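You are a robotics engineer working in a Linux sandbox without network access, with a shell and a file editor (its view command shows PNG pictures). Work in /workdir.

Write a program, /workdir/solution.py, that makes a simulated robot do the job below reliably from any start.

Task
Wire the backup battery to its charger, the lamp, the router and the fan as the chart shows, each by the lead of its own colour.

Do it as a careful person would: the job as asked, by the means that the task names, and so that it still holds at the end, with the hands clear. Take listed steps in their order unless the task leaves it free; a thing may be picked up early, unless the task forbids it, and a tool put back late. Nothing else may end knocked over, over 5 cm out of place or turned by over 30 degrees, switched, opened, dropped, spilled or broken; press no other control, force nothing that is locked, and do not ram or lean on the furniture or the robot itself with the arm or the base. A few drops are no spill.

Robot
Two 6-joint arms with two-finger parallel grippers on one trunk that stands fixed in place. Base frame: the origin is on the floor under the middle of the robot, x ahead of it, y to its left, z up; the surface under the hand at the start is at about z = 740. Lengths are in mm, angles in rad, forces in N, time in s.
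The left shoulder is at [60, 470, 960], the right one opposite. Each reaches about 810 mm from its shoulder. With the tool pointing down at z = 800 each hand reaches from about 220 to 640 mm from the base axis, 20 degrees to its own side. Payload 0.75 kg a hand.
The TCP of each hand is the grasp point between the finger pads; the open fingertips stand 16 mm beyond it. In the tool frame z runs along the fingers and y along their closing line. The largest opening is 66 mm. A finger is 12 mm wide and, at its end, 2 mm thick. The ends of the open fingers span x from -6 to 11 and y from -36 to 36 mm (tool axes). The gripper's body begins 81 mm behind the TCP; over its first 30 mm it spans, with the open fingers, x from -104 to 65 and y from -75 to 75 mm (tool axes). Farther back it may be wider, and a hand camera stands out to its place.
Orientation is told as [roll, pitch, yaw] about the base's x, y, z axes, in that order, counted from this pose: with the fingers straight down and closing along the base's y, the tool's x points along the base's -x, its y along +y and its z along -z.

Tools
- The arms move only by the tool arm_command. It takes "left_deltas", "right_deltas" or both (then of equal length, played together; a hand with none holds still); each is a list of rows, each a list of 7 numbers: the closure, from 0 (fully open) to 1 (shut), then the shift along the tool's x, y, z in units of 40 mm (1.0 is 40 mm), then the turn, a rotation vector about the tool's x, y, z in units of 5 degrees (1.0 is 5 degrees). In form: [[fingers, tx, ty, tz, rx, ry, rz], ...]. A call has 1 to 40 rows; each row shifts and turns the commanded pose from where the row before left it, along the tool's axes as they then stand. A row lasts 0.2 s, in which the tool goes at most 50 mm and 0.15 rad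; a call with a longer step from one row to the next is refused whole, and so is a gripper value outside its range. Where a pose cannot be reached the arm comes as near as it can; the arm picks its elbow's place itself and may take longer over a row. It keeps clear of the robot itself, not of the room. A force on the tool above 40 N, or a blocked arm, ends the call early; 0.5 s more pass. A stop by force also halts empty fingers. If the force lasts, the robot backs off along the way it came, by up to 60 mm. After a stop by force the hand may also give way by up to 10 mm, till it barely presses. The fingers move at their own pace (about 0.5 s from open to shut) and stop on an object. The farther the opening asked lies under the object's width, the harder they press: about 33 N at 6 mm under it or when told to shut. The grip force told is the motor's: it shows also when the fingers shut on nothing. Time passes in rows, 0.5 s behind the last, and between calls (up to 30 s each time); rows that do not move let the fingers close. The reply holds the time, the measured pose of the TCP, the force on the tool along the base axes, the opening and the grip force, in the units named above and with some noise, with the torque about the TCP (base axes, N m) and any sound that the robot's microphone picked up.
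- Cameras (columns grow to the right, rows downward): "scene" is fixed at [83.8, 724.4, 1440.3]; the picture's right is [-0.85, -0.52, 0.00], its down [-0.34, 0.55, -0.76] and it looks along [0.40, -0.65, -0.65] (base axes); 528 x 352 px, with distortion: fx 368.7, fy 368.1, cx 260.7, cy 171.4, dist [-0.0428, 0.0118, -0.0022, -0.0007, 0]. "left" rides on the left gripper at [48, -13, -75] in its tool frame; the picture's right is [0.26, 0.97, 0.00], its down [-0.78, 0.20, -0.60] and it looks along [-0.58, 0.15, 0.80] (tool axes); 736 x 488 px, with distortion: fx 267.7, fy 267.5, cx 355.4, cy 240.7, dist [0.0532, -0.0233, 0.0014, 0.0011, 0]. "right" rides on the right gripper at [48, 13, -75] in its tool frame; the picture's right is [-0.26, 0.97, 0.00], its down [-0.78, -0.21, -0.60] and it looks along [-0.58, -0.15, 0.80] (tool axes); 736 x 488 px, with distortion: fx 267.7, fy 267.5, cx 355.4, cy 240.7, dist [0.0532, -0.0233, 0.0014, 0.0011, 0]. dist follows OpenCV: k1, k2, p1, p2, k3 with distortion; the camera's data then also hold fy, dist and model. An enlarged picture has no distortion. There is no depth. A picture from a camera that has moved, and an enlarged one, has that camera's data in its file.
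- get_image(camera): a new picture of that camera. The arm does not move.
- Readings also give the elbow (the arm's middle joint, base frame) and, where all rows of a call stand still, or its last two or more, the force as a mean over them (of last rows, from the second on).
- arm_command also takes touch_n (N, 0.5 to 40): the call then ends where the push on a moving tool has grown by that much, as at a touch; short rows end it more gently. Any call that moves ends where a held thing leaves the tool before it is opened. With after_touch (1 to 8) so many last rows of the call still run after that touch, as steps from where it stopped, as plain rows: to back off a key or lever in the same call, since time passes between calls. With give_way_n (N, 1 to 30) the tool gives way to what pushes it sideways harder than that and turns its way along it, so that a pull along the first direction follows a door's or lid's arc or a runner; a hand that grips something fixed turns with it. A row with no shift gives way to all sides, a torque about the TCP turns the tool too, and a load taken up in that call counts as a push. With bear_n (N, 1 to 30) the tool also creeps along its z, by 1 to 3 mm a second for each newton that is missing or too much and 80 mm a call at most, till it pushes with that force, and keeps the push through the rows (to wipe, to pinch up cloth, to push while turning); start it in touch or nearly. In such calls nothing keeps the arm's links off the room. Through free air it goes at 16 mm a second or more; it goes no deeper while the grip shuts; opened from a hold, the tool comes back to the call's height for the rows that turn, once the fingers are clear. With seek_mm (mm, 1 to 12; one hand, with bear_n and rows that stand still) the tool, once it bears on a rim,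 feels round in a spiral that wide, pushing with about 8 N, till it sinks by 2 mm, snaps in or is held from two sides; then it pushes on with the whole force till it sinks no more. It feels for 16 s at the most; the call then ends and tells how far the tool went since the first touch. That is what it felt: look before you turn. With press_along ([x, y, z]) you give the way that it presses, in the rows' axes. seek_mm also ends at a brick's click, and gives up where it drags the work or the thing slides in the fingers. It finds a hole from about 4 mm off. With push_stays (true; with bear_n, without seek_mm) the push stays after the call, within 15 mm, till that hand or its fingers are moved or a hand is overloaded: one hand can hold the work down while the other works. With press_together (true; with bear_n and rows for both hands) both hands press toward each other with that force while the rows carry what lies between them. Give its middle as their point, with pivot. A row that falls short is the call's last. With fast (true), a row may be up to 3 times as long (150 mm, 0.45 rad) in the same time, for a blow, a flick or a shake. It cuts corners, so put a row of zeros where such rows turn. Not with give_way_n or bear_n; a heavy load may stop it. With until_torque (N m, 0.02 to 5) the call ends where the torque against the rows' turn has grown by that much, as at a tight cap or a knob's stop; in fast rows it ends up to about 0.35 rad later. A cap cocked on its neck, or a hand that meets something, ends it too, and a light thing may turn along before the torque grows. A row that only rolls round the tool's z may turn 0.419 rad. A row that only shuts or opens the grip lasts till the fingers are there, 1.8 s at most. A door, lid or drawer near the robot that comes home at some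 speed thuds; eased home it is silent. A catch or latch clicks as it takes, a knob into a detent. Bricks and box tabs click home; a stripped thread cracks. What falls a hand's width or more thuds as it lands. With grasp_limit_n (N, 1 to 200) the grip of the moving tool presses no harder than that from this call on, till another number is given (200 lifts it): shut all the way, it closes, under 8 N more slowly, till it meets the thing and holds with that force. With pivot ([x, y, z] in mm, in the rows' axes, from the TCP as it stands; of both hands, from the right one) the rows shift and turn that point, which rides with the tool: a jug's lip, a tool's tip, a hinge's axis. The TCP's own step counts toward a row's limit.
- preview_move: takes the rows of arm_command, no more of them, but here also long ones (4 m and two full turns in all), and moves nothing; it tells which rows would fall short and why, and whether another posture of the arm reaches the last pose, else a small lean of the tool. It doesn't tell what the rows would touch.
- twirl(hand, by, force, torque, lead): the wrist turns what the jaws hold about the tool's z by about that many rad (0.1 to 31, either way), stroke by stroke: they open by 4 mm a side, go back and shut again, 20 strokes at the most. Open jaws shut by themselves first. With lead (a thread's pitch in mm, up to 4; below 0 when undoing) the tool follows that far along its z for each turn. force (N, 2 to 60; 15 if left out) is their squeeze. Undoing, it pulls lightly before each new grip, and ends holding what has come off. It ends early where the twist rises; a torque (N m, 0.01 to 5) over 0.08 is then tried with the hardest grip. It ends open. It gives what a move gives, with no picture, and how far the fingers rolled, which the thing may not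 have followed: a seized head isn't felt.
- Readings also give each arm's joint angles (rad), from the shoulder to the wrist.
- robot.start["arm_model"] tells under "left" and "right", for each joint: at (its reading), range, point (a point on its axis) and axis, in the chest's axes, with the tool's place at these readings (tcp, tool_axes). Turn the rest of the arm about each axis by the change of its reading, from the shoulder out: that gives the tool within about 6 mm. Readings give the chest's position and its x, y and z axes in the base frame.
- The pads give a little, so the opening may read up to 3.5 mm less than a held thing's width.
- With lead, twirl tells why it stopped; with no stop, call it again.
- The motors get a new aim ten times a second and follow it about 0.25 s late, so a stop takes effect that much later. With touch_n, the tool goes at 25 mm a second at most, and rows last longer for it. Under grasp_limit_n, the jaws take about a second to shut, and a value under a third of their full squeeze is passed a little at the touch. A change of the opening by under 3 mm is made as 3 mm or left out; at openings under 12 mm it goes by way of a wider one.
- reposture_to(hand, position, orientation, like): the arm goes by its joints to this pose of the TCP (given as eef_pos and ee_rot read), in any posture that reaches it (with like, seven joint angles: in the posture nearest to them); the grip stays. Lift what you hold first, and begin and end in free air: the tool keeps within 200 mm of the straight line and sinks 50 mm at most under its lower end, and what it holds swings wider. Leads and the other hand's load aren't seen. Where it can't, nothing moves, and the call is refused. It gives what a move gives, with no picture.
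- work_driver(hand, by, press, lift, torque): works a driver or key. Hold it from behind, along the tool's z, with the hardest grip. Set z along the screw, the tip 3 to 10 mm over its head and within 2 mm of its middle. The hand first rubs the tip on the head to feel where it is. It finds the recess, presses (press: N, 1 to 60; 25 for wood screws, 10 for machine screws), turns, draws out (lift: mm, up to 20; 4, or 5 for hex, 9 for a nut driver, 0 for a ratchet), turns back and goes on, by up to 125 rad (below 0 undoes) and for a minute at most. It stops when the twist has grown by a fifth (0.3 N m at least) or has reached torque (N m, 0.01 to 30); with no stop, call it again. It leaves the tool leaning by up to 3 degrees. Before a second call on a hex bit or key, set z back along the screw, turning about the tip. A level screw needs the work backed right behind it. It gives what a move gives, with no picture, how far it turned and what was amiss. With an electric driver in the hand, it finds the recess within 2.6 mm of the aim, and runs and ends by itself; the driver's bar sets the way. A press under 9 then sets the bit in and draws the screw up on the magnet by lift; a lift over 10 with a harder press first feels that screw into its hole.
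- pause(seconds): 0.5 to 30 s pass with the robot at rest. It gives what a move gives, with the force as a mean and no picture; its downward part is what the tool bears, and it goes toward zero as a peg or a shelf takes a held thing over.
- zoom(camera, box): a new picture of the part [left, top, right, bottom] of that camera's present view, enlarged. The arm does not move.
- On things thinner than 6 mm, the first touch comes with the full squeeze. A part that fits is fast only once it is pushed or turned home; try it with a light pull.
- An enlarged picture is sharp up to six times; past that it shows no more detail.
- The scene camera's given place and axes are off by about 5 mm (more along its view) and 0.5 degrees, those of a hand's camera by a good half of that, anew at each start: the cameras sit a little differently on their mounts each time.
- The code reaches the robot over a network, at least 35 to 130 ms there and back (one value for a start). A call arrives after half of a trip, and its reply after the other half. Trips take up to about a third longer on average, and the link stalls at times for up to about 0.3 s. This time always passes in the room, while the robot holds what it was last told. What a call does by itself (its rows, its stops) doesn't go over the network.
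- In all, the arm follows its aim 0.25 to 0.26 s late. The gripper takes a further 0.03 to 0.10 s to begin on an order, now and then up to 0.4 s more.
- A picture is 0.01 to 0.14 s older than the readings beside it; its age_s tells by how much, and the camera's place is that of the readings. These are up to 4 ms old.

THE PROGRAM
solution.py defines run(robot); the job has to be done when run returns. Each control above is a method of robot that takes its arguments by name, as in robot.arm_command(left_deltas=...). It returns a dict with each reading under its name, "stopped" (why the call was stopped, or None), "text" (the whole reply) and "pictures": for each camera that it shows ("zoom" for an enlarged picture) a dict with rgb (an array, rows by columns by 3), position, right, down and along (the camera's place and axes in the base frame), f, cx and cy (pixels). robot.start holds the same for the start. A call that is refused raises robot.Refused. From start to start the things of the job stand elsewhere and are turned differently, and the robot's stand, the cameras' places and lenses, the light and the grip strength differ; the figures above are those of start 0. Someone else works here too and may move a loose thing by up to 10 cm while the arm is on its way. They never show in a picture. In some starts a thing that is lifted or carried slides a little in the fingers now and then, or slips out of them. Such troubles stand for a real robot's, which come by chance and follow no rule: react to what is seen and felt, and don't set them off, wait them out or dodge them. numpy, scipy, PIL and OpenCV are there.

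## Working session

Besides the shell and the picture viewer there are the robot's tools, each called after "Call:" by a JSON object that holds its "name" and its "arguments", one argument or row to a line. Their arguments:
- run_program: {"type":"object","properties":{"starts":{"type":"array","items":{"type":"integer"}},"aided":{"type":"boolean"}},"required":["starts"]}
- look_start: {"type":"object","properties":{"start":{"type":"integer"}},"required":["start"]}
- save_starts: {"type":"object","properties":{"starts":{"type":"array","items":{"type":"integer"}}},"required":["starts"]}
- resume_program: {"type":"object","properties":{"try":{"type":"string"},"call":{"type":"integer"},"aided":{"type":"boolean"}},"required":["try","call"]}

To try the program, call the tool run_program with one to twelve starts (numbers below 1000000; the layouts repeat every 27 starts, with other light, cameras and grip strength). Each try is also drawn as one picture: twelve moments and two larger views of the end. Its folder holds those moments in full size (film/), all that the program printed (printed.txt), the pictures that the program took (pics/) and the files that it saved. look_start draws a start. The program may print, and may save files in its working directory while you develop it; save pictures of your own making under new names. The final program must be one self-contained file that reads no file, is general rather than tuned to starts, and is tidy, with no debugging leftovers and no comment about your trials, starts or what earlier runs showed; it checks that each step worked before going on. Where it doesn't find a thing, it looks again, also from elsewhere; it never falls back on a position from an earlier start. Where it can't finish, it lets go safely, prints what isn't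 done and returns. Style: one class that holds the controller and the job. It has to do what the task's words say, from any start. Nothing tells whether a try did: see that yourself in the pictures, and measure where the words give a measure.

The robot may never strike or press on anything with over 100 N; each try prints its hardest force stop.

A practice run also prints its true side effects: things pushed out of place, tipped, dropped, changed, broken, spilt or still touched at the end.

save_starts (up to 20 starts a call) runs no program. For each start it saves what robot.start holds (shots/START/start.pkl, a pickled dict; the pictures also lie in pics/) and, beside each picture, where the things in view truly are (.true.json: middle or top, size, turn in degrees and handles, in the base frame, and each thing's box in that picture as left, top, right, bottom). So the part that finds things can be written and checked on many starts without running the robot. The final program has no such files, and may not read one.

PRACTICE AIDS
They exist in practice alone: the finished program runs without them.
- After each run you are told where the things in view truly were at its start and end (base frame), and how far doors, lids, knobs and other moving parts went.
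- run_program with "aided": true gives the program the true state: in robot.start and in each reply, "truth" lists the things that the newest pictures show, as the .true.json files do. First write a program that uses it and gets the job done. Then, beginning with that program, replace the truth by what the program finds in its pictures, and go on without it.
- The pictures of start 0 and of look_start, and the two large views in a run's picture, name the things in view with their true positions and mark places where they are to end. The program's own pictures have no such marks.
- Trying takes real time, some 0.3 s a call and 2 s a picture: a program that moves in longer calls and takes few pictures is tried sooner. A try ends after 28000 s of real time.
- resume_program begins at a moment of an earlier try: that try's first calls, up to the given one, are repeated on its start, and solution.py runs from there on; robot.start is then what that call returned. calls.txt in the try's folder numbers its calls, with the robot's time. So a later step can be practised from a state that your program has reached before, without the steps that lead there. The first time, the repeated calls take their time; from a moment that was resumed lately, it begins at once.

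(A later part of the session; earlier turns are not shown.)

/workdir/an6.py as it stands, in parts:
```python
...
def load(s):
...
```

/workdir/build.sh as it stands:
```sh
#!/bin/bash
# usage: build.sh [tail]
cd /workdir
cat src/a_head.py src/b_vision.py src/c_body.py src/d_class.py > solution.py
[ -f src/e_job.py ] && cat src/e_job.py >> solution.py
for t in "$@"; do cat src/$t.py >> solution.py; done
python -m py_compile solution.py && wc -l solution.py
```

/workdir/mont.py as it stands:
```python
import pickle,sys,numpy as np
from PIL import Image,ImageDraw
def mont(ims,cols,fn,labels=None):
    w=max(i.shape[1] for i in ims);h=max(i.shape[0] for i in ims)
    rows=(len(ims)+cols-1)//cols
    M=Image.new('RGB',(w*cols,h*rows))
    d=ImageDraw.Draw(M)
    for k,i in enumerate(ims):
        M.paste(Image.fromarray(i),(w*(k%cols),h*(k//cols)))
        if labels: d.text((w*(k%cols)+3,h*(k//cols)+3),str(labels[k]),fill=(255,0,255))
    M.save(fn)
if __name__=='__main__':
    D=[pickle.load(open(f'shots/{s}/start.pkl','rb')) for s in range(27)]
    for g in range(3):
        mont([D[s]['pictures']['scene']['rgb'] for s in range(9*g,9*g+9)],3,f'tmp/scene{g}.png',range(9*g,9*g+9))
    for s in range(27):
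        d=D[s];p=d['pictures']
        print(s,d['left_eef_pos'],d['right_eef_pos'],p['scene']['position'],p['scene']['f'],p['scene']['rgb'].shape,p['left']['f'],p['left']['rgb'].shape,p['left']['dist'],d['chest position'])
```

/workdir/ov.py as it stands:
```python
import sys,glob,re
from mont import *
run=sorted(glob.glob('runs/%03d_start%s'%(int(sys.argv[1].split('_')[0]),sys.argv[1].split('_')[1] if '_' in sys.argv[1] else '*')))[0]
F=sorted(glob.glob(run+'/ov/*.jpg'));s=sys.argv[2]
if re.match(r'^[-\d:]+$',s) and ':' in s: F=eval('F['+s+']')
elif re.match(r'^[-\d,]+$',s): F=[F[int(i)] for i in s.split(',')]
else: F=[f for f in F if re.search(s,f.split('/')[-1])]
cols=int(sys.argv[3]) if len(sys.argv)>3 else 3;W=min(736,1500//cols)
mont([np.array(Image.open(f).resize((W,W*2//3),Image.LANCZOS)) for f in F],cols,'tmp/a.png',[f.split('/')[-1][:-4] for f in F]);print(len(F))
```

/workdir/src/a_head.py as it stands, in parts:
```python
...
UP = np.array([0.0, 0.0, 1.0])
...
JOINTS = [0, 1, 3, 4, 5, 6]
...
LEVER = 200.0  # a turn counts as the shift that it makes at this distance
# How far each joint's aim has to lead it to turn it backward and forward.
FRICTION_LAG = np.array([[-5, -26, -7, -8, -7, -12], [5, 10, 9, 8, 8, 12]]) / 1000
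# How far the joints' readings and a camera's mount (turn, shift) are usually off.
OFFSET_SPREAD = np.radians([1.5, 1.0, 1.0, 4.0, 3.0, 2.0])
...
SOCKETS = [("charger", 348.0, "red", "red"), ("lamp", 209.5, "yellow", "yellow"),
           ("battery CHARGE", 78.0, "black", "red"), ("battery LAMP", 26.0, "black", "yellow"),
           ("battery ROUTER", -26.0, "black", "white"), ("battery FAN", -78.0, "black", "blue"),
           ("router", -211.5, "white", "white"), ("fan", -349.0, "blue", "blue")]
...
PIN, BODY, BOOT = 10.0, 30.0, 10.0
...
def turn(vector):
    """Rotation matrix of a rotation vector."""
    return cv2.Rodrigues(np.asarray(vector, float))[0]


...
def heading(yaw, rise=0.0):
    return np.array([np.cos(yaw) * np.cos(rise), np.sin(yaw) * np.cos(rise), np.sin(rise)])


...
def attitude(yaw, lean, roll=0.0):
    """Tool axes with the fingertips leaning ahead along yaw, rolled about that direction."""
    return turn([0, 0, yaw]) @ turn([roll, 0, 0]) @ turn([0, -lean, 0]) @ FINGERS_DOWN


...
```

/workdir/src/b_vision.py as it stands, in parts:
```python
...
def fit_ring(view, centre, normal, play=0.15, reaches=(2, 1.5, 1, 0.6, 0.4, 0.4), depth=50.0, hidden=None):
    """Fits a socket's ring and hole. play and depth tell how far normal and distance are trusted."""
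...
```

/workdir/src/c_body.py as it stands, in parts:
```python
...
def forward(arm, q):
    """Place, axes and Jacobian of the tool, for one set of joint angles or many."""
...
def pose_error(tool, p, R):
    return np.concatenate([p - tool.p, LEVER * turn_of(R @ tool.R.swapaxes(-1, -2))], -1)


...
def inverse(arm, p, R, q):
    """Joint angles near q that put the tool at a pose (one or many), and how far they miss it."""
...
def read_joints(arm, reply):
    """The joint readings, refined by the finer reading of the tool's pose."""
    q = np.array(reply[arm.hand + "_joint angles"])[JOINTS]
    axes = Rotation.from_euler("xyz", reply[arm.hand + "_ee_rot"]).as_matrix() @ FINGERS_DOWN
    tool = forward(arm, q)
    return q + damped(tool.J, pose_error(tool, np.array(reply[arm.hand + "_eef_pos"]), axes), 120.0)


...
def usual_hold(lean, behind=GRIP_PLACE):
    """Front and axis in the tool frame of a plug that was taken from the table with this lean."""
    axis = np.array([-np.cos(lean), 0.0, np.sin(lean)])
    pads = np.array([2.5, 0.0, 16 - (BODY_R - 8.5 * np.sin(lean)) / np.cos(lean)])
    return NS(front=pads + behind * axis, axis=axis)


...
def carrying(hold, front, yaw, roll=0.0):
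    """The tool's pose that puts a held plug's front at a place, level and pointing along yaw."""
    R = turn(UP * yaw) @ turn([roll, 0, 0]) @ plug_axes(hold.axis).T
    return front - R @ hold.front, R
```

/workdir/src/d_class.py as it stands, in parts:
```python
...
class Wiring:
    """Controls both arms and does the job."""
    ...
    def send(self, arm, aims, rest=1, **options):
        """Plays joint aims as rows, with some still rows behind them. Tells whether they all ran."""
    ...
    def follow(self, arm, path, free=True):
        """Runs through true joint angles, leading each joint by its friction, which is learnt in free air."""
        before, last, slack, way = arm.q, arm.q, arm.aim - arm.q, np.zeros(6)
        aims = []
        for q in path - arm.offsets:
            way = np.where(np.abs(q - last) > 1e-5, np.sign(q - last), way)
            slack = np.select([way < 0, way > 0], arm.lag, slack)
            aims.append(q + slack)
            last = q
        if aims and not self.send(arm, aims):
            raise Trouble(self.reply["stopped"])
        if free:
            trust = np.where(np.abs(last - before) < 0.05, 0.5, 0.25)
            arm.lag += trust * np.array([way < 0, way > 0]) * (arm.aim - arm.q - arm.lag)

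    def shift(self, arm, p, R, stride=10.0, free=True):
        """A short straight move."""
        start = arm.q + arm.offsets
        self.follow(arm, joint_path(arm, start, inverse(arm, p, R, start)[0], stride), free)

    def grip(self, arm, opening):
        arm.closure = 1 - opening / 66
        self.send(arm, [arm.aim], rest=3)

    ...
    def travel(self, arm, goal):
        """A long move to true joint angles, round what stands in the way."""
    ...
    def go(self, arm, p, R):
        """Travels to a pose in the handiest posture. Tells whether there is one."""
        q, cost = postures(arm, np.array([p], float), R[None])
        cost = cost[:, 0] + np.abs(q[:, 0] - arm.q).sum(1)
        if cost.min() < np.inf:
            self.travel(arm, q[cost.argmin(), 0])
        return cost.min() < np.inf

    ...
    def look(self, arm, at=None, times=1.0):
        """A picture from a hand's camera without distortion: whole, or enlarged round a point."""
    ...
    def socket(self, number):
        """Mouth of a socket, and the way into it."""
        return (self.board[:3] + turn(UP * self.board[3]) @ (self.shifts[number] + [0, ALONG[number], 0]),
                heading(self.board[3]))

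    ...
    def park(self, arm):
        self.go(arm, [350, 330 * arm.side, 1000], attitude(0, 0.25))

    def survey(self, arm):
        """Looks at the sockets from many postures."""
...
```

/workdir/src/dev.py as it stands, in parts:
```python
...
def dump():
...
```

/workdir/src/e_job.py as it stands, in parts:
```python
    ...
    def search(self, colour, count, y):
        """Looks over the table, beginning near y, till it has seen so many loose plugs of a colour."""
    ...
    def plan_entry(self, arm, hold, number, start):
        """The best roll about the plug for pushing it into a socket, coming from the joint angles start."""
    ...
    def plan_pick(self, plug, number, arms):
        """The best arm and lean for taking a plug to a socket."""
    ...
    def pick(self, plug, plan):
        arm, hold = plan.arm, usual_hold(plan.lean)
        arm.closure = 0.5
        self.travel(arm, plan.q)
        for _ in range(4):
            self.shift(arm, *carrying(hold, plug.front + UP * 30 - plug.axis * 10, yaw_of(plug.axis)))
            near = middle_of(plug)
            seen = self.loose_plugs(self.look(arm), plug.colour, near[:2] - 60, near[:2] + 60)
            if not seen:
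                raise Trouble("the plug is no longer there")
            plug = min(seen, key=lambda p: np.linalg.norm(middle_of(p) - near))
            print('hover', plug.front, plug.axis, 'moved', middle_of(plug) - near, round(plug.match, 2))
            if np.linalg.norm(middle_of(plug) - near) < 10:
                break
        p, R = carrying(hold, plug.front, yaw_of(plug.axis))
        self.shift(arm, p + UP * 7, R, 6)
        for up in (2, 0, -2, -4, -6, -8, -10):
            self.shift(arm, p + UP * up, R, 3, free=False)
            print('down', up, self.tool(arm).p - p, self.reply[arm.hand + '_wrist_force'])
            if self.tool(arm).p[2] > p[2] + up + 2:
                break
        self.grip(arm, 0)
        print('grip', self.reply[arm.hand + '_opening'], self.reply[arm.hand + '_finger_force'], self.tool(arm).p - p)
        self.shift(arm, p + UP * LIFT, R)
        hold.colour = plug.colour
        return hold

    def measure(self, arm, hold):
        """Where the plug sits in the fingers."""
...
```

Call:
{"name": "run_program", "arguments": {
  "starts": [0]
}}

```text
start 0: the program ran to its end; ended at 152 s after 106 calls; force stops 0; side effects: none; picture: runs/013_start0/film.png
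truly, at the start (base frame, mm): red lead middle [292.0, 312.0, 742.0]; red plug middle [421.0, 456.0, 746.0], turned -95.0 degrees; red plug middle [393.0, 147.0, 746.0], turned -95.0 degrees; yellow lead middle [353.0, 338.0, 743.0]; yellow plug middle [464.0, 399.0, 746.0], turned -110.0 degrees; yellow plug middle [398.0, 220.0, 746.0], turned -110.0 degrees; white lead middle [362.0, -144.0, 743.0]; white plug middle [417.0, -257.0, 746.0], turned -105.0 degrees; white plug middle [467.0, -74.0, 746.0], turned -105.0 degrees; blue lead middle [345.0, -153.0, 742.0]; blue plug middle [492.0, -279.0, 746.0], turned -77.0 degrees; blue plug middle [425.0, 23.0, 746.0], turned -78.0 degrees
truly, at the end (base frame, mm): red lead middle [292.0, 312.0, 742.0]; red plug middle [421.0, 456.0, 746.0], turned -95.0 degrees; red plug middle [393.0, 147.0, 746.0], turned -95.0 degrees; yellow lead middle [353.0, 338.0, 743.0]; yellow plug middle [464.0, 399.0, 746.0], turned -110.0 degrees; yellow plug middle [398.0, 220.0, 746.0], turned -110.0 degrees; white lead middle [362.0, -144.0, 743.0]; white plug middle [417.0, -257.0, 746.0], turned -105.0 degrees; white plug middle [467.0, -74.0, 746.0], turned -105.0 degrees; blue lead middle [345.0, -153.0, 742.0]; blue plug middle [492.0, -279.0, 746.0], turned -77.0 degrees; blue plug middle [425.0, 23.0, 746.0], turned -78.0 degrees; wiring chart middle [825.0, 114.0, 873.0], turned -90.0 degrees
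0.001 1
[[ -1.8  -2.8  -1.8  -1.7  -3.1  -4.   -2.9  -2.   -1.9  -2.7  -3.5  -3.2  -1.8  -2.8]
 [ -3.8  -2.8  -1.8  -1.2   0.2  -1.7  -0.5  -2.1  -1.   -1.8  -0.9  -0.3  -3.7  -2.7]
 [-14.8 -15.7 -15.5 -16.1 -17.8 -17.8 -18.7 -11.5 -12.7 -13.3 -14.5 -15.3 -13.  -14. ]
 [ -1.1  -0.1  -7.   -5.6   2.8   4.5   5.2 -10.1  -8.9   2.9   4.    5.3  -4.   -3. ]
 [  2.9   3.2   4.3   5.7   6.9   7.4   9.3   2.3   3.7   2.9   4.1   5.7   3.5   4.5]
 [  2.6   3.7   3.9   5.4  -5.4  -4.7  -3.9   9.4  11.   -6.   -5.   -3.4   1.5   2.5]]
0.003 1
[[ -2.3  -0.8  -1.9  -2.1  -0.8  -0.8  -3.2]
 [ -1.3  -3.9  -3.4  -0.8  -1.9  -1.3   1.3]
 [-16.1 -14.6 -14.  -16.7 -16.4 -15.  -18.2]
 [  7.   -0.8  -6.4   3.5  -3.9  -9.5   0.6]
 [  6.    7.2   2.6   6.    6.3   3.8   6.6]
 [ -5.4   5.2   6.4  -1.8   7.1   9.8  -0.7]]
0.006 6
[[ -5.2  -2.3  -4.9  -3.9  -4.   -6.2]
 [ -1.4  -0.6  -3.2  -2.6   0.7  -3.7]
 [-15.6 -16.2 -13.9 -14.6 -21.  -14.5]
 [  3.4  -1.4  -3.2  -2.2   6.1   5.7]
 [  2.7   1.5   1.3   2.3  10.4   3.8]
 [ -2.5   1.7   2.8   4.3  -2.4  -3.3]]
0.006 1
[[ -4.1  -5.3  -5.8  -6.   -4.1  -5.1]
 [  2.2  -4.   -1.9  -4.6  -0.4  -4.3]
 [-20.6 -13.8 -18.5 -12.  -18.2 -10.2]
 [  5.2  -1.5   7.9   1.    2.1  -5.1]
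 [  9.9   3.3  10.    1.7   8.4  -0.6]
 [  1.2   4.1  -2.7   2.8   6.1   3.5]]
```

```bash
cd /workdir && head -16 runs/013_start0/printed.txt; cat > an10.py <<'E'
import pickle
exec(''.join(open(f'src/{n}.py').read() for n in('a_head','b_vision','c_body')))
np.set_printoptions(precision=2,suppress=True,linewidth=220)
a,L=pickle.load(open('runs/013_start0/log.pkl','rb'));D=[];W=[];T=[]
for tag,q,aim,r in L:
    if not tag:continue
    J=forward(a,q).J;F=np.array(r['left_mean force']);M=np.array(r['left_wrist_torque']);tau=-(J[:3].T@F/1000+J[3:].T@M/LEVER)
    if tag=='press':print(forward(a,q).p,((aim-q)*1000).round(1),tau,F,M)
    else:D.append(np.r_[aim-q,1]);W.append(np.r_[F,M]);T.append(tau)
X=np.linalg.lstsq(np.array(D),np.array(T),rcond=None)[0];print(X.T.round(0),(np.array(D)@X-T).std(0))
X=np.linalg.lstsq(np.array(D),np.array(W),rcond=None)[0];print(X.T.round(0)[:,:6]);print(np.linalg.pinv(J[:3].T/1000));print(np.linalg.pinv(J[3:].T/LEVER))
E
python an10.py
```

```text
0.001 1
[[ -1.8  -2.8  -1.8  -1.7  -3.1  -4.   -2.9  -2.   -1.9  -2.7  -3.5  -3.2  -1.8  -2.8]
 [ -3.8  -2.8  -1.8  -1.2   0.2  -1.7  -0.5  -2.1  -1.   -1.8  -0.9  -0.3  -3.7  -2.7]
 [-14.8 -15.7 -15.5 -16.1 -17.8 -17.8 -18.7 -11.5 -12.7 -13.3 -14.5 -15.3 -13.  -14. ]
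 [ -1.1  -0.1  -7.   -5.6   2.8   4.5   5.2 -10.1  -8.9   2.9   4.    5.3  -4.   -3. ]
 [  2.9   3.2   4.3   5.7   6.9   7.4   9.3   2.3   3.7   2.9   4.1   5.7   3.5   4.5]
 [  2.6   3.7   3.9   5.4  -5.4  -4.7  -3.9   9.4  11.   -6.   -5.   -3.4   1.5   2.5]]
0.003 1
[[ -2.3  -0.8  -1.9  -2.1  -0.8  -0.8  -3.2]
 [ -1.3  -3.9  -3.4  -0.8  -1.9  -1.3   1.3]
 [-16.1 -14.6 -14.  -16.7 -16.4 -15.  -18.2]
 [  7.   -0.8  -6.4   3.5  -3.9  -9.5   0.6]
 [  6.    7.2   2.6   6.    6.3   3.8   6.6]
 [ -5.4   5.2   6.4  -1.8   7.1   9.8  -0.7]]
0.006 6
[[ -5.2  -2.3  -4.9  -3.9  -4.   -6.2]
[471.93 302.62 761.08] [-6.9 -3.5  2.2  2.  -5.9 -1.8] [-0.15  1.9   1.11 -0.03  0.12 -0.06] [ 0.33 -0.72  4.58] [0.12 0.22 0.09]
[472.79 303.09 760.09] [-5.  -1.5  2.4  1.7 -5.3 -0.3] [-0.05  2.09  1.82  0.03  0.44 -0.03] [ 2.23 -1.18  4.13] [0.11 0.23 0.06]
[472.92 303.08 759.92] [-5.1  3.4  1.8  0.6 -8.2  0. ] [-0.41  3.52  1.5  -0.06  0.01 -0.04] [-1.08 -0.72  9.16] [0.13 0.4  0.07]
[472.86 303.08 759.74] [ -5.6   8.3   1.3   0.3 -12.6   0.4] [-0.57  5.08  1.42 -0.09 -0.31 -0.04] [-3.77 -0.05 14.13] [0.17 0.5  0.08]
[473.03 303.11 759.61] [ -5.9  13.    1.3   0.9 -17.    0.1] [-0.72  6.54  0.97 -0.1  -0.82 -0.01] [-7.34  1.07 19.39] [0.23 0.62 0.06]
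[473.18 303.03 759.56] [ -6.3  17.9   1.2   0.5 -20.9   0.6] [-0.7   8.06  0.8  -0.11 -1.2  -0.01] [-10.06   2.2   24.39] [0.26 0.74 0.07]
[473.29 303.09 759.38] [ -6.2  23.2  -1.2   1.9 -20.8  -0.3] [-1.02 10.82  1.58 -0.1  -1.29  0.  ] [-12.19   2.26  31.87] [0.35 0.9  0.08]
[498.83  90.8  760.63] [ -4.8  -2.6 -19.1  -2.7  -0.5   6.4] [ 0.22 -0.27 -3.71 -0.23 -2.88 -0.01] [-10.77   9.67   5.09] [0.21 0.27 0.06]
[498.86  90.77 760.63] [ -4.8   1.  -18.9  -3.5  -4.4   7.6] [ 0.24  0.58 -4.12 -0.25 -3.44 -0.01] [-13.58  12.16   7.79] [0.17 0.26 0.05]
[498.94  90.78 760.54] [ -4.7   4.6 -18.8  -4.2  -7.8   8.7] [ 0.15  1.53 -4.12 -0.21 -3.84  0.03] [-15.09  13.3   10.36] [0.3  0.35 0.04]
[498.95  90.68 760.4 ] [ -4.8   7.9 -18.5  -5.  -11.4   9.8] [ 0.04  2.37 -4.35 -0.29 -4.32  0.  ] [-17.34  14.91  12.89] [0.33 0.43 0.07]
[498.99  90.78 760.3 ] [ -4.8  11.3 -18.   -5.  -15.9  10.5] [ 0.07  3.61 -4.26 -0.23 -4.7   0.05] [-18.93  16.43  15.95] [0.39 0.5  0.04]
[[ 68.  16. -66. -37. -17. -30.   0.]
 [ 61.  78. 134.  63.   1.  24.   2.]
 [123. -18. 311. 161.  59.  63.   2.]
 [ 22.   0.  40.  19.  10.   6.   0.]
 [  5. -33. 129.  45.  62.  16.   0.]
 [ -9.  -1.   1.  -2.   5.  -0.  -0.]] [0.16 0.18 0.36 0.04 0.15 0.03]
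[[ 340. -160.  556.  295.  139.   97.]
 [-153.  160. -604. -369.  -90. -173.]
 [  82.  222.   49.   49. -104.   24.]
 [  27.    1.    9.   32.  -31.   18.]
 [  15.    1.    1.    8.  -12.    4.]
 [  26.    2.    5.   21.  -24.   11.]]
[[-1.57  1.41 -2.17 -0.56 -1.09 -0.  ]
 [-1.12 -0.98  1.54  0.04  1.25  0.  ]
 [ 0.17 -2.37  0.56  0.07  0.83  0.  ]]
[[-0.21  0.11  0.11 -0.52  0.56 -0.18]
 [ 0.33  0.48  0.48  0.74 -0.35  0.01]
 [-0.51 -0.08 -0.08  0.05  0.36  0.33]]
```

```bash
cd /workdir && cat > an11.py <<'E'
import pickle
exec(''.join(open(f'src/{n}.py').read() for n in('a_head','b_vision','c_body')))
np.set_printoptions(precision=1,suppress=True,linewidth=220)
a,L=pickle.load(open('runs/013_start0/log.pkl','rb'));q0=L[0][1];t0=forward(a,q0);c0=forward(a,L[0][2]);print(q0)
for tag,q,aim,r in L[:22]:
    t=forward(a,q);c=forward(a,aim)
    print((q-q0)*1000,(np.array(r['left_joint angles'])[JOINTS]-q0).round(3)*1000,pose_error(t0,t.p,t.R)*[1,1,1,5,5,5],pose_error(c0,c.p,c.R)*[1,1,1,5,5,5],r['t'])
L=pickle.load(open('runs/006_start0/log.pkl','rb'))
for e in L[:17]:print(e[0],(read_joints(a,e[1])-read_joints(a,L[0][1]))*1000)
E
python an11.py
```

```text
[ 0.8  0.5  1.8 -0.7  0.6  1.5]
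[0. 0. 0. 0. 0. 0.] [ 1. -0. -0. -0. -1. -0.] [0. 0. 0. 0. 0. 0.] [0. 0. 0. 0. 0. 0.] 39.9
[-0.1  3.1 -1.5 -0.7  7.6  7.5] [-1.  4. -1. -1.  6.  8.] [-0.1  1.5 -1.2  4.5  2.   9.8] [ 0.3  0.4 -0.3 -0.1  0.7  3. ] 40.9
[-0.   3.1 -1.7 -0.7  8.4  7.5] [-1.  4. -1. -1.  8.  8.] [-0.1  1.5 -1.1  5.   2.1 10.1] [ 0.7  0.8 -0.5 -0.3  1.4  6.1] 41.9
[-2.   3.1 -2.8  7.2  8.2  8.2] [-3.  4. -3.  7.  8.  8.] [ 0.1  1.8 -1.2 -0.3  5.4 18.1] [ 1.   1.2 -0.8 -0.4  2.1  9.1] 42.9
[-3.1  3.5 -3.2  6.8  7.8  7.8] [-3.  4. -3.  7.  8.  8.] [ 0.5  2.1 -1.3 -0.2  5.2 18.3] [ 1.3  1.6 -1.1 -0.6  2.9 12.1] 43.9
[-2.8  3.1 -2.5 -0.6  7.7 19.5] [-3.  4. -3. -0.  8. 20.] [ 1.   2.2 -0.9 -2.1  1.3 23.1] [ 1.7  2.  -1.4 -0.7  3.6 15.2] 44.9
[-2.8  6.  -3.5 -1.3  8.1 19.8] [-3.  6. -3. -1.  8. 20.] [ 1.   2.4 -2.  -0.1  2.3 23.2] [ 2.   2.4 -1.6 -0.9  4.3 18.2] 45.9
[-5.   5.8 -3.6 -1.   7.2 20.1] [-5.  6. -3. -1.  8. 20.] [ 1.7  3.  -1.9 -1.4  2.1 25.3] [ 2.3  2.8 -1.9 -1.   5.  21.2] 46.9
[ -6.8   8.4 -11.9  15.2  15.2   7.7] [ -6.   9. -12.  16.  15.   8.] [ 2.3  2.9 -1.8 -0.7  8.5 31.3] [ 2.7  3.2 -2.2 -1.2  5.7 24.3] 47.9
[ -7.9   8.3 -11.6  15.   14.8   7.2] [ -8.   9. -12.  16.  15.   8.] [ 2.6  3.3 -1.8 -0.6  8.4 31.6] [ 3.   3.6 -2.5 -1.3  6.4 27.3] 48.9
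[ -8.2  10.1 -12.    4.2  16.6  25.1] [ -8.  11. -12.   4.  15.  24.] [ 3.6  4.1 -2.  -1.4  3.6 41. ] [ 3.3  4.  -2.7 -1.5  7.2 30.3] 49.9
[ -8.3  10.2 -11.9   4.2  16.5  25.1] [ -8.  11. -12.   4.  15.  24.] [ 3.6  4.2 -2.1 -1.3  3.8 41. ] [ 3.7  4.4 -3.  -1.6  7.9 33.4] 50.9
[ -9.7  10.6 -12.    3.8  15.8  24.5] [-10.  11. -12.   4.  15.  24.] [ 4.1  4.6 -2.2 -1.2  3.6 41.3] [ 4.   4.8 -3.3 -1.8  8.6 36.4] 51.9
[-12.   15.  -15.3  14.2  19.   20.7] [-12.  16. -15.  14.  19.  20.] [ 4.1  5.5 -4.  -1.  10.5 49. ] [ 4.3  5.2 -3.6 -1.9  9.3 39.4] 52.9
[-12.   15.  -15.3  14.2  19.   20.7] [-12.  16. -15.  14.  19.  20.] [ 4.1  5.5 -4.  -1.  10.5 49. ] [ 4.6  5.6 -3.8 -2.1 10.  42.5] 53.9
[-15.6  16.6 -16.3   7.2  20.5  31.5] [-17.  16. -15.   7.  19.  31.] [ 5.8  7.2 -4.2 -0.9  7.3 57.9] [ 5.6  6.8 -4.7 -2.5 12.1 51.5] 54.9
[-20.1  22.2 -20.7  18.   22.3  23.9] [-20.  21. -21.  18.  22.  24.] [ 6.6  8.5 -6.2 -0.2 14.3 64. ] [ 6.6  8.  -5.5 -2.9 14.3 60.6] 55.9
[-21.9  24.7 -24.3  26.5  29.9  25.7] [-22.  25. -24.  27.  29.  26.] [ 6.7  9.8 -7.   0.4 19.5 76.9] [ 7.5  9.2 -6.3 -3.4 16.4 69.7] 56.9
[-24.8  25.1 -24.7  19.7  29.5  36.9] [-26.  25. -24.  20.  29.  38.] [ 8.3 11.  -6.7 -1.9 15.5 84.7] [ 8.5 10.4 -7.1 -3.8 18.6 78.8] 57.9
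[-29.   29.2 -27.9  30.1  32.2  31. ] [-29.  28. -28.  30.  33.  31.] [ 8.8 12.5 -8.4 -1.3 22.3 92.2] [ 9.4 11.7 -8.  -4.2 20.7 87.9] 58.9
[-32.   31.6 -32.3  38.7  37.7  31.3] [-33.  32. -31.  39.  38.  31.] [  9.5  13.6  -8.9  -2.5  26.6 103.9] [10.3 12.9 -8.8 -4.7 22.8 97. ] 59.9
[-32.6  32.  -32.1  31.5  37.9  44.8] [-33.  32. -31.  32.  38.  45.] [ 10.3  14.1  -8.8  -4.8  22.8 111.6] [ 11.3  14.1  -9.6  -5.1  24.9 106.1] 60.9
go [0. 0. 0. 0. 0. 0.]
tiny [ 0.4  0.1 -0.2  0.1  0.1  0.1]
tiny [ 0.4  0.1 -0.2  0.1  0.1  0.1]
tiny [ 0.4  0.1 -0.2  0.1  0.1  0.1]
tiny [ 0.4  0.1 -0.2  0.1  0.1  0.1]
tiny [ 0.4  0.1 -0.2  0.1  0.1  0.1]
tiny [ 0.4  0.1 -0.2  0.1  0.1  0.1]
tiny [ 0.4  0.1 -0.2  0.1  0.1  0.1]
tiny [ 0.4  0.1 -0.2  0.1  0.1  0.1]
slow [-0.1  1.4  0.3 -2.  -4.5 -0.1]
slow [-2.4  2.3 -0.4 -2.1 -4.  -0.1]
slow [-4.1  4.6 -2.3  1.  -5.3 -4.9]
slow [-5.3  4.  -3.2  2.9 -5.1 -8.9]
slow [ -8.1   7.7 -11.7   8.1  -5.5 -17.3]
slow [-11.2  10.6 -13.2   7.3  -5.4 -17.7]
slow [-13.1  11.1 -13.8   7.5  -6.3 -21.4]
slow [-14.3  13.  -20.5  12.2  -4.2 -25.9]
```

```bash
cd /workdir && cat > an12.py <<'E'
import pickle
exec(''.join(open(f'src/{n}.py').read() for n in('a_head','b_vision','c_body')))
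np.set_printoptions(precision=2,suppress=True,linewidth=220)
a,L=pickle.load(open('runs/013_start0/log.pkl','rb'))
q,_=inverse(a,*carrying(usual_hold(.55),np.array([538,172.5,783.]),.05),np.array([ 0.75,  0.63,  1.68,  2.34, -0.56, -1.7 ]));print(q)
J=forward(a,q).J;print(J)
d=np.array([-12,-2,-11,-19,13,0])/1000
F=np.linalg.solve(J[:3,:3].T/1000,280*d[:3]);print(F,J[:3].T@F/1000/d)
for F in([17.8,-8.4,-5.4],[17.5,-6.6,-6.8],[14,-3.3,-8]):print(J[:3].T@F/1000,J[:3].T@F/1000/d)
E
python an12.py 2>/dev/null
```

```text
[ 0.71  0.67  1.59  2.43 -0.58 -1.83]
[[-298.7  -124.05 -273.48  -89.06   53.59    0.  ]
 [-456.01  107.18  236.29  -32.79 -190.48    0.16]
 [  -0.   -540.34 -306.78  -55.57   27.05    0.01]
 [   0.    130.76  130.76 -116.63 -161.98 -104.29]
 [   0.    151.34  151.34  100.77  -59.9    -5.22]
 [-200.      0.      0.    127.45 -100.86  170.58]]
[12.75 -0.98 -2.09] [280.   280.   280.    51.97  62.66   -inf]
[-1.49 -0.19 -5.2  -1.01  2.41 -0.  ] [123.86  95.29 472.38  53.14 185.22   -inf]
[-2.22  0.8  -4.26 -0.96  2.01 -0.  ] [ 184.8  -398.02  387.21   50.75  154.7     -inf]
[-2.68  2.23 -2.15 -0.69  1.16 -0.  ] [  223.08 -1116.17   195.84    36.53    89.42     -inf]
```

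```bash
cd /workdir && python - <<'E'
s=open('src/a_head.py').read()
s=s.replace('''FRICTION_LAG = np.array([[-5, -26, -7, -8, -7, -12], [5, 10, 9, 8, 8, 12]]) / 1000
''','''FRICTION_LAG = np.array([[-5, -36, -13, -6, -6, -6], [5, 0, 5, 6, 6, 6]]) / 1000
STIFFNESS = np.array([280, 280, 280, 55, 55, 55]) * 1000.0  # N mm a rad
''')
open('src/a_head.py','w').write(s)
s=open('src/d_class.py').read()
s=s.replace('''            arm.lag += trust * np.array([way < 0, way > 0]) * (arm.aim - arm.q - arm.lag)
''','''            arm.lag += trust * np.where([way < 0, way > 0], 1, 0.6) * (arm.aim - arm.q - slack)
''')
open('src/d_class.py','w').write(s)
s=open('src/e_job.py').read()
s=s.replace("""            print('down', up, self.tool(arm).p - p, self.reply[arm.hand + '_wrist_force'])
""","")
s+='''
    def press_in(self, arm, hold, mouth, roll):
        yaw = self.board[3]
        axes = turn(UP * yaw)

        def joints(place):
            return inverse(arm, *carrying(hold, mouth + axes @ place, yaw, roll), arm.q + arm.offsets)[0] - arm.offsets

        def front():
            tool = self.tool(arm)
            return (tool.p + tool.R @ hold.front - mouth) @ axes

        ahead = heading(0)
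        self.shift(arm, *carrying(hold, mouth - axes[:, 0] * 28, yaw, roll), 4)
        way = np.tanh((joints(0 * ahead) - joints(-20 * ahead)) / 0.006)
        slack = arm.lag.mean(0) + way * (arm.lag[1] - arm.lag[0]) / 2
        bias, push = np.zeros(3), 0.0
        for _ in range(32):
            gap = -front()[0]
            goal = -ahead * (gap - (3 if gap > 17 else 2))
            self.send(arm, [joints(goal + bias) + slack + push * axes[:, 0] @ self.tool(arm).J[:3] / STIFFNESS])
            miss = goal - front()
            print('   ', front(), 'push %.1f' % push, bias, np.array(self.reply[arm.hand + '_wrist_force']), self.reply[arm.hand + '_opening'])
            touching = -goal[0] < PIN + 1.5
            bias += 0.4 * np.clip(miss, -1.2, 1.2) * [not touching, 1, 1]
            push = max(0, push + 1.2 * miss[0] * touching)
            if push > 22 or np.linalg.norm(miss[1:]) > 4 and touching or self.reply["stopped"]:
                break
        self.look(arm, mouth - axes[:, 0] * 15, 3)
        self.send(arm, [arm.q + arm.lag.mean(0)])
        print('relaxed', front())
'''
open('src/e_job.py','w').write(s)
E
cat > src/t2.py <<'E'


def run(robot):
  try:
    w=Wiring(robot)
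    for a in w.arms: w.park(a)
    a=w.arms[0]
    w.survey(a);print(len(w.sightings),w.fit.cost,w.board,np.degrees(a.offsets),a.mount)
    for k in (2,0,3,1):
        col=SOCKETS[k][3]
        P=w.search(col,2 if k>1 else 1,w.socket(1)[0][1]);P.sort(key=lambda p:p.front[1]);plug=P[0]
        plan=w.plan_pick(plug,k,[a]);print('==',k,plan.lean,plan.cost,plan.q)
        hold=w.pick(plug,plan);hold=w.measure(a,hold)
        e=w.plan_entry(a,hold,k,a.q+a.offsets);print(e);w.travel(a,e.q)
        mouth,n=w.socket(k);B=turn(UP*w.board[3])
        hold=w.measure(a,hold)
        p,R=carrying(hold,mouth-n*28,w.board[3],e.roll);w.shift(a,p-R[:,1]*8*a.side,R)
        v=w.look(a,mouth,4);r=fit_ring(v,mouth,n,0.02,(3,2,1.5,1,.6,.4,.4));print('ring',(r.centre-mouth)@B,r.normal@B,r.rim,r.hole,a.lag.ravel()*1000)
        mouth=r.centre
        w.press_in(a,hold,mouth,e.roll)
        w.measure(a,hold)
        t=w.tool(a);w.grip(a,30);w.done.add(k)
        w.shift(a,t.p-t.R[:,2]*30-n*20,t.R);w.grip(a,66);w.go(a,mouth+[-80,0,60],attitude(0,.3));w.look(a,mouth-n*15,4)
  except Trouble as e: print(e)
  finally: dump()
E
./build.sh dev t2
```

```text
874 solution.py
```

Call:
{"name": "run_program", "arguments": {
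  "starts": [0]
}}

```text
start 0: the program ran to its end; ended at 278 s after 234 calls; force stops 3, the hardest at 40 N; side effects: none; picture: runs/014_start0/film.png
truly, at the start (base frame, mm): red lead middle [292.0, 312.0, 742.0]; red plug middle [421.0, 456.0, 746.0], turned -95.0 degrees; red plug middle [393.0, 147.0, 746.0], turned -95.0 degrees; yellow lead middle [353.0, 338.0, 743.0]; yellow plug middle [464.0, 399.0, 746.0], turned -110.0 degrees; yellow plug middle [398.0, 220.0, 746.0], turned -110.0 degrees; white lead middle [362.0, -144.0, 743.0]; white plug middle [417.0, -257.0, 746.0], turned -105.0 degrees; white plug middle [467.0, -74.0, 746.0], turned -105.0 degrees; blue lead middle [345.0, -153.0, 742.0]; blue plug middle [492.0, -279.0, 746.0], turned -77.0 degrees; blue plug middle [425.0, 23.0, 746.0], turned -78.0 degrees
truly, at the end (base frame, mm): red lead middle [411.0, 291.0, 755.0]; red plug middle [525.0, 435.0, 782.0], turned -88.0 degrees; yellow lead middle [445.0, 199.0, 757.0]; yellow plug middle [520.0, 296.0, 752.0], turned -89.0 degrees; yellow plug middle [535.0, 111.0, 782.0], turned -88.0 degrees; white lead middle [362.0, -144.0, 743.0]; white plug middle [417.0, -257.0, 746.0], turned -105.0 degrees; white plug middle [467.0, -74.0, 746.0], turned -105.0 degrees; blue lead middle [345.0, -153.0, 742.0]; blue plug middle [492.0, -279.0, 746.0], turned -77.0 degrees; blue plug middle [425.0, 23.0, 746.0], turned -78.0 degrees; wiring chart middle [825.0, 114.0, 873.0], turned -90.0 degrees
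 push 19.0 [ 0.13 -1.93 -1.11] [-0.3 -0.7  3.3] 11.5
relaxed [-0.31  0.34  0.31]
held [-10.64  -0.48  21.22] [-0.8   0.01  0.6 ] change [-0.22 -0.15  0.1 ] [ 1.   -0.01 -0.  ] 0.86 [0.85 0.5  1.   0.94 0.83]
== 1 0.55 1.5013830599493487 [ 0.53  0.43  2.04  2.29 -0.75 -1.12]
hover [459.71 377.53 746.56] [ 0.67  0.74 -0.01] moved [-1.8  -0.54  0.18] 0.93
grip 11.5 32.9 [-0.23 -0.29 -2.02]
held [-12.5   -0.58  19.91] [-0.84  0.01  0.54] change [-0.95 -0.58  2.52] [ 1.    0.01 -0.02] 0.78 [0.45 0.8  1.   1.   0.83]
namespace(cost=np.float64(1.2572272194409642), q=array([ 0.71,  0.65,  1.79,  2.07, -0.95, -1.81]), roll=np.float64(0.6000000000000001))
held [-12.76   0.92  18.61] [-0.91  0.04  0.41] change [-0.47  1.51  1.23] [0.99 0.03 0.14] 0.22 [0.2  0.33 0.27 0.14 0.17]
ring [-0.64 -1.14 -1.55] [ 1.   -0.02 -0.01] 1.0 0.3333333333333333 [ -0.27 -31.69 -12.66  -3.37  -7.94   1.94   3.2   -3.44   3.7   -4.59   1.31   3.75]
    [-28.49   1.96  -5.21] push 0.0 [0. 0. 0.] [-7.1  6.5 -0.4] 11.5
    [-26.47   0.68  -2.91] push 0.0 [ 0.32 -0.48  0.48] [-7.9  5.7 -0.4] 11.5
    [-23.34  -0.25  -0.81] push 0.0 [ 0.71 -0.75  0.96] [-9.   5.7  1.3] 11.5
    [-19.82  -0.71   1.75] push 0.0 [ 0.66 -0.65  1.29] [-9.2  7.3  2.3] 11.5
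    [-16.    -0.25   3.03] push 0.0 [ 0.45 -0.37  0.81] [-9.8  7.8  3. ] 11.5
    [-13.66  -0.82   2.04] push 0.0 [ 0.12 -0.27  0.33] [-10.7   8.    3.1] 11.5
    [-11.46  -0.19   1.79] push 0.0 [-0.02  0.06 -0.15] [-10.1   8.8   3.4] 11.5
    [-9.22 -0.46  1.03] push 0.0 [-0.1   0.14 -0.63] [-11.5   7.8   2.5] 11.5
    [-9.18 -0.37  0.98] push 0.0 [-0.1   0.32 -1.05] [-15.3   7.9   4.2] 11.5
    [-9.03 -0.43  0.87] push 2.3 [-0.1   0.47 -1.44] [-16.4   5.6   6.2] 11.5
    [-9.02 -0.34  0.87] push 4.6 [-0.1   0.64 -1.78] [-19.1   6.    5.8] 11.5
    [-8.84 -0.38  1.02] push 7.0 [-0.1   0.77 -2.13] [-21.3   6.1   7.4] 11.5
    [-8.87 -0.12  0.78] push 9.1 [-0.1   0.93 -2.54] [-28.9  10.7   9.6] 11.5
    [-8.8  -0.17  0.84] push 11.6 [-0.1   0.97 -2.85] [-29.3   7.7   9.6] 11.5
    [-8.53 -0.23  0.79] push 13.9 [-0.1   1.04 -3.19] [-30.7   6.9  10.5] 11.5
   >> t=265 stopped in row 2 (left hand): the force on the tool passed its limit at 40 N (the readings are from after the stop); the commanded pose is now the measured one
    [-8.9  -0.48  1.04] push 16.0 [-0.1   1.13 -3.5 ] [-2.7  0.   2.3] 11.5
relaxed [-8.98 -0.33  1.33]
held [-7.53 -1.61 13.04] [-0.82  0.04  0.56] change [-7.17 -2.24  2.9 ] [ 0.99 -0.01 -0.17] 0.4 [0.25 0.12 0.87 0.14 0.67]
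```

```bash
cd /workdir && head -n -18 runs/014_start0/printed.txt; python ov.py 14 'press|run' 4
```

```text
29 10.320665808880243 [550.53  93.66 783.79   0.05] [ 0.    0.22 -0.03 -2.82  1.93  0.28] [-0.   -0.01  0.   -3.78 -1.88  1.32]
== 2 0.55 0.2660446011399312 [ 0.95  0.45  1.98  2.21 -0.52 -1.49]
hover [405.89 150.9  748.68] [ 1.   -0.07  0.  ] moved [-2.46 -0.95  1.29] 0.96
grip 11.5 32.7 [-0.44 -3.4  -2.4 ]
held [-11.85  -0.57  19.76] [-0.84  0.01  0.54] change [-1.59 -0.57  2.31] [ 1.    0.01 -0.02] 0.89 [0.75 0.8  1.   1.   1.  ]
namespace(cost=np.float64(0.17378548160531898), q=array([ 0.76,  0.63,  1.69,  2.32, -0.56, -1.69]), roll=np.float64(0.0))
held [-11.79  -0.58  19.66] [-0.84  0.01  0.54] change [-0.1  -0.01  0.06] [ 1.  0. -0.] 0.82 [0.55 0.7  1.   1.   1.  ]
ring [ 0.13 -0.15 -0.84] [ 1.   -0.01 -0.02] 0.8611111111111112 0.6805555555555556 [ -1.47 -39.77 -12.54  -8.19  -5.92   0.7    3.43  -5.25   5.43  -3.48   5.49   7.3 ]
    [-26.53   1.9   -4.48] push 0.0 [0. 0. 0.] [-7.4  6.7 -0.5] 11.5
    [-24.27   1.2   -2.59] push 0.0 [ 0.32 -0.48  0.48] [-8.4  7.7  1. ] 11.5
    [-21.26   0.37   0.26] push 0.0 [ 0.62 -0.96  0.96] [-7.5  7.2  1.5] 11.5
    [-17.46   0.02   2.45] push 0.0 [ 0.61 -1.11  0.86] [-10.1   7.6   2.7] 11.5
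    [-14.51   0.22   1.13] push 0.0 [ 0.29 -1.12  0.38] [-9.4  8.4  2.9] 11.5
    [-12.21  -0.28   1.04] push 0.0 [ 0.31 -1.2  -0.08] [-10.5   8.5   3.8] 11.5
    [-11.09  -0.98   0.26] push 0.0 [ 0.19 -1.09 -0.49] [-10.7   9.    2.6] 11.5
    [-10.27  -1.17   0.06] push 1.0 [ 0.19 -0.7  -0.6 ] [-12.5   8.8   3.7] 11.5
    [-10.18  -1.3    0.09] push 2.5 [ 0.19 -0.23 -0.62] [-15.7   9.3   3.8] 11.5
    [-9.87 -1.18  0.24] push 4.8 [ 0.19  0.25 -0.66] [-11.1   2.7   4.3] 11.5
    [-9.77 -0.96  0.18] push 6.8 [ 0.19  0.72 -0.75] [-19.6   8.7   5.6] 11.5
    [-7.32  0.05  0.59] push 9.1 [ 0.19  1.1  -0.82] [-11.4   3.2   2.8] 11.5
    [-7.27  0.15  0.48] push 8.5 [ 0.19  1.08 -1.06] [-19.8   9.2   4.5] 11.5
    [-6.4   0.09  0.35] push 10.9 [ 0.19  1.02 -1.25] [-23.5  11.    5.1] 11.5
    [-5.88  0.14  0.3 ] push 12.2 [ 0.19  0.99 -1.39] [-24.6  10.9   6.8] 11.5
    [-3.59  0.29  0.52] push 14.0 [ 0.19  0.93 -1.51] [-24.2  10.3   4.2] 11.5
   >> t=84 heard: snap
    [-1.86 -0.02  0.34] push 13.6 [ 0.19  0.81 -1.72] [-26.6  12.9   5.9] 11.5
    [-1.78  0.01  0.2 ] push 14.0 [ 0.19  0.82 -1.86] [-30.1  15.3   6.4] 11.5
    [-1.65  0.07  0.21] push 16.3 [ 0.19  0.82 -1.94] [-29.6   9.6   8.6] 11.5
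   >> t=87 stopped in row 2 (left hand): the force on the tool passed its limit at 40 N (the readings are from after the stop); the commanded pose is now the measured one
    [-1.73 -0.18  0.75] push 18.5 [ 0.19  0.79 -2.02] [-2.2 -1.5  4.8] 11.5
relaxed [-1.89 -0.05  0.99]
held [-12.12  -0.49  20.12] [-0.85  0.    0.53] change [ 0.52  0.09 -0.21] [ 1.   -0.    0.01] 0.75 [0.55 0.4  1.   0.93 1.  ]
== 0 0.65 1.8644960870673515 [ 0.01  0.2   2.57 -0.03 -0.28  0.02]
hover [428.15 462.3  746.95] [ 1.   -0.03 -0.01] moved [-2.95 -0.64  0.94] 0.96
grip 11.5 33.0 [ 1.85 -3.67 -3.05]
held [-11.16  -0.73  21.57] [-0.78  0.    0.62] change [-1.78 -0.73  2.54] [ 1.    0.   -0.02] 0.79 [0.45 1.   0.93 0.94 1.  ]
namespace(cost=np.float64(0.5925519944057895), q=array([ 0.28,  0.41,  2.28,  1.26, -0.45, -1.15]), roll=np.float64(0.30000000000000004))
held [-12.48  -0.37  23.36] [-0.8 -0.   0.6] change [ 2.15  0.35 -0.58] [ 1.   -0.01  0.03] 0.59 [0.4  0.38 1.   0.5  0.8 ]
ring [-0.31 -0.37 -2.03] [ 1.   -0.03 -0.02] 0.7361111111111112 0.4444444444444444 [ -1.61 -29.99 -13.38   4.06 -10.67  -3.87   2.28  -0.56   3.53   5.38   3.32  -0.1 ]
    [-28.21   0.16  -2.95] push 0.0 [0. 0. 0.] [-7.1  2.9  2.1] 11.5
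    [-25.93  -0.36  -1.63] push 0.0 [ 0.48 -0.06  0.48] [-7.6  2.2  2.7] 11.5
    [-22.46  -0.34   0.67] push 0.0 [0.77 0.08 0.96] [-8.1  2.7  3.6] 11.5
    [-18.61   0.02   1.15] push 0.0 [0.58 0.21 0.69] [-8.8  1.4  4.2] 11.5
    [-15.43   0.27   0.59] push 0.0 [0.24 0.21 0.23] [-9.3  1.2  3.1] 11.5
    [-13.09   0.19   0.86] push 0.0 [ 0.17  0.1  -0.  ] [-9.2  1.7  4.7] 11.5
    [-11.03   0.09   0.52] push 0.0 [ 0.04  0.02 -0.35] [-9.9  1.2  4.1] 11.5
    [-8.82 -0.1   0.6 ] push 0.0 [ 0.04 -0.02 -0.56] [-9.   1.9  4.1] 11.5
    [-7.17 -0.08 -0.61] push 0.0 [ 0.04  0.03 -0.8 ] [-11.1   1.9   4.4] 11.5
    [-6.41 -0.15 -0.82] push 0.4 [ 0.04  0.06 -0.55] [-12.2   1.4   4.8] 11.5
    [-5.89  0.   -1.09] push 1.9 [ 0.04  0.12 -0.22] [-14.6   2.3   5.4] 11.5
    [-5.76  0.21 -1.34] push 3.7 [0.04 0.11 0.21] [-17.    0.5   6.8] 11.5
    [-4.58  0.4  -0.71] push 5.9 [0.04 0.03 0.69] [-17.1   1.3   3.9] 11.5
    [-3.87  0.4  -0.85] push 6.9 [ 0.04 -0.13  0.98] [-19.2   1.6   4.4] 11.5
    [-3.06  0.49 -0.85] push 8.5 [ 0.04 -0.29  1.32] [-20.1   1.7   3.4] 11.5
    [-2.67  0.47 -0.77] push 9.9 [ 0.04 -0.49  1.66] [-22.3   1.7   2.7] 11.5
    [-1.35  0.41 -0.8 ] push 11.8 [ 0.04 -0.67  1.97] [-20.8   1.5   4. ] 11.5
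    [-0.43  0.35 -0.57] push 12.6 [ 0.04 -0.84  2.29] [-23.9   4.2   1.9] 11.5
   >> t=144 heard: snap
    [ 1.37  0.35 -0.04] push 13.9 [ 0.04 -0.98  2.51] [-23.4   3.8   2.2] 11.5
    [ 1.46  0.44 -0.42] push 14.2 [ 0.04 -1.12  2.53] [-30.8   3.1   6. ] 11.5
    [ 1.58  0.39 -0.5 ] push 16.5 [ 0.04 -1.29  2.7 ] [-31.2   4.2   4.7] 11.5
    [ 2.28  0.57 -0.88] push 18.7 [ 0.04 -1.45  2.9 ] [-36.2   1.    9.5] 11.5
    [ 2.25  0.61 -0.85] push 20.3 [ 0.04 -1.68  3.25] [-37.8   2.9   7.1] 11.5
relaxed [ 2.07  0.54 -1.13]
held [-5.08 -2.14 12.42] [-0.76  0.04  0.65] change [-12.49  -1.81   4.29] [ 1.    0.04 -0.06] 0.52 [0.7  0.17 0.73 0.25 0.5 ]
== 3 0.65 1.6600760064433295 [ 0.75  0.32  2.32  1.19 -0.27 -0.84]
hover [409.48 220.33 748.26] [ 0.95 -0.32 -0.01] moved [-2.16  0.02  1.48] 0.92
grip 11.8 32.7 [ 0.04 -4.49 -2.65]
held [-21.13   2.48  36.42] [-0.88 -0.05  0.48] change [15.15  2.48 -3.24] [ 0.99 -0.05  0.15] 0.38 [0.6  0.1  0.4  0.43 0.  ]
namespace(cost=np.float64(0.543321539169066), q=array([ 0.85,  0.71,  1.45,  2.55, -0.77, -1.8 ]), roll=np.float64(0.0))
held [-10.75  -0.33  21.43] [-0.8   0.01  0.6 ] change [-16.13  -3.66   8.19] [ 0.99  0.06 -0.15] 0.82 [0.7  0.62 1.   0.81 1.  ]
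ring [-0.79 -0.27 -0.22] [ 1.   -0.01  0.  ] 0.8194444444444444 0.6944444444444444 [ -3.12 -37.37 -13.44  -1.97  -8.04   0.54   1.72  -6.01   2.31  -2.79   3.88   1.13]
    [-27.54   2.08  -7.48] push 0.0 [0. 0. 0.] [-7.3  7.  -0.4] 11.5
    [-25.61   2.6   -6.41] push 0.0 [ 0.48 -0.48  0.48] [-6.5  6.9  0.9] 11.5
    [-22.64   1.67  -3.2 ] push 0.0 [ 0.91 -0.96  0.96] [-8.5  8.9  1.4] 11.5
    [-19.1   -0.28   0.46] push 0.0 [ 0.92 -1.44  1.44] [-8.7  9.8  2.3] 11.5
    [-15.12  -0.22   2.67] push 0.0 [ 0.7  -1.33  1.26] [-10.7  10.3   2.6] 11.5
    [-12.66  -0.33   2.15] push 0.0 [ 0.31 -1.24  0.78] [-9.3 10.7  3.3] 11.5
    [-10.22  -0.3    2.14] push 0.0 [ 0.13 -1.11  0.3 ] [-9.3 11.3  3.7] 11.5
    [-8.81 -0.83  0.76] push 0.0 [ 0.13 -0.99 -0.18] [-11.9  10.6   3.9] 11.5
    [-8.76 -0.81  0.73] push 0.7 [ 0.13 -0.66 -0.49] [-12.5  12.    3.7] 11.5
    [-7.86 -0.04  0.39] push 3.1 [ 0.13 -0.33 -0.78] [-13.3  10.7   3.9] 11.5
    [-6.5   0.51  0.05] push 4.4 [ 0.13 -0.32 -0.94] [-15.5  10.6   3.8] 11.5
    [-6.17  0.36  0.16] push 5.1 [ 0.13 -0.52 -0.96] [-15.6   9.8   4.6] 11.5
    [-5.24  0.14 -0.01] push 7.1 [ 0.13 -0.67 -1.03] [-19.5  13.    4.7] 11.5
    [-4.24  0.52  0.25] push 8.4 [ 0.13 -0.72 -1.02] [-19.8  13.    3.8] 11.5
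   >> t=203 heard: snap
    [-1.79  0.43  0.11] push 9.6 [ 0.13 -0.93 -1.13] [-20.1  13.4   4.6] 11.5
    [-0.31  0.34  0.13] push 9.1 [ 0.13 -1.1  -1.17] [-24.7  14.6   6.4] 11.5
    [-0.22  0.38  0.06] push 9.7 [ 0.13 -1.24 -1.22] [-24.5  13.6   6.8] 11.5
    [-0.19  0.46 -0.02] push 12.0 [ 0.13 -1.39 -1.25] [-28.1  17.1   7.7] 11.5
    [-0.03  0.46 -0.1 ] push 14.4 [ 0.13 -1.57 -1.24] [-27.6  13.5   9.2] 11.5
    [-0.03  0.43 -0.2 ] push 16.6 [ 0.13 -1.76 -1.2 ] [-32.8  15.4   8.5] 11.5
   >> t=209 stopped in row 2 (left hand): the force on the tool passed its limit at 40 N (the readings are from after the stop); the commanded pose is now the measured one
    [-0.44  0.16  0.12] push 19.0 [ 0.13 -1.93 -1.11] [-0.3 -0.7  3.3] 11.5
relaxed [-0.31  0.34  0.31]
held [-10.64  -0.48  21.22] [-0.8   0.01  0.6 ] change [-0.22 -0.15  0.1 ] [ 1.   -0.01 -0.  ] 0.86 [0.85 0.5  1.   0.94 0.83]
== 1 0.55 1.5013830599493487 [ 0.53  0.43  2.04  2.29 -0.75 -1.12]
hover [459.71 377.53 746.56] [ 0.67  0.74 -0.01] moved [-1.8  -0.54  0.18] 0.93
grip 11.5 32.9 [-0.23 -0.29 -2.02]
held [-12.5   -0.58  19.91] [-0.84  0.01  0.54] change [-0.95 -0.58  2.52] [ 1.    0.01 -0.02] 0.78 [0.45 0.8  1.   1.   0.83]
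namespace(cost=np.float64(1.2572272194409642), q=array([ 0.71,  0.65,  1.79,  2.07, -0.95, -1.81]), roll=np.float64(0.6000000000000001))
held [-12.76   0.92  18.61] [-0.91  0.04  0.41] change [-0.47  1.51  1.23] [0.99 0.03 0.14] 0.22 [0.2  0.33 0.27 0.14 0.17]
ring [-0.64 -1.14 -1.55] [ 1.   -0.02 -0.01] 1.0 0.3333333333333333 [ -0.27 -31.69 -12.66  -3.37  -7.94   1.94   3.2   -3.44   3.7   -4.59   1.31   3.75]
    [-28.49   1.96  -5.21] push 0.0 [0. 0. 0.] [-7.1  6.5 -0.4] 11.5
12
```

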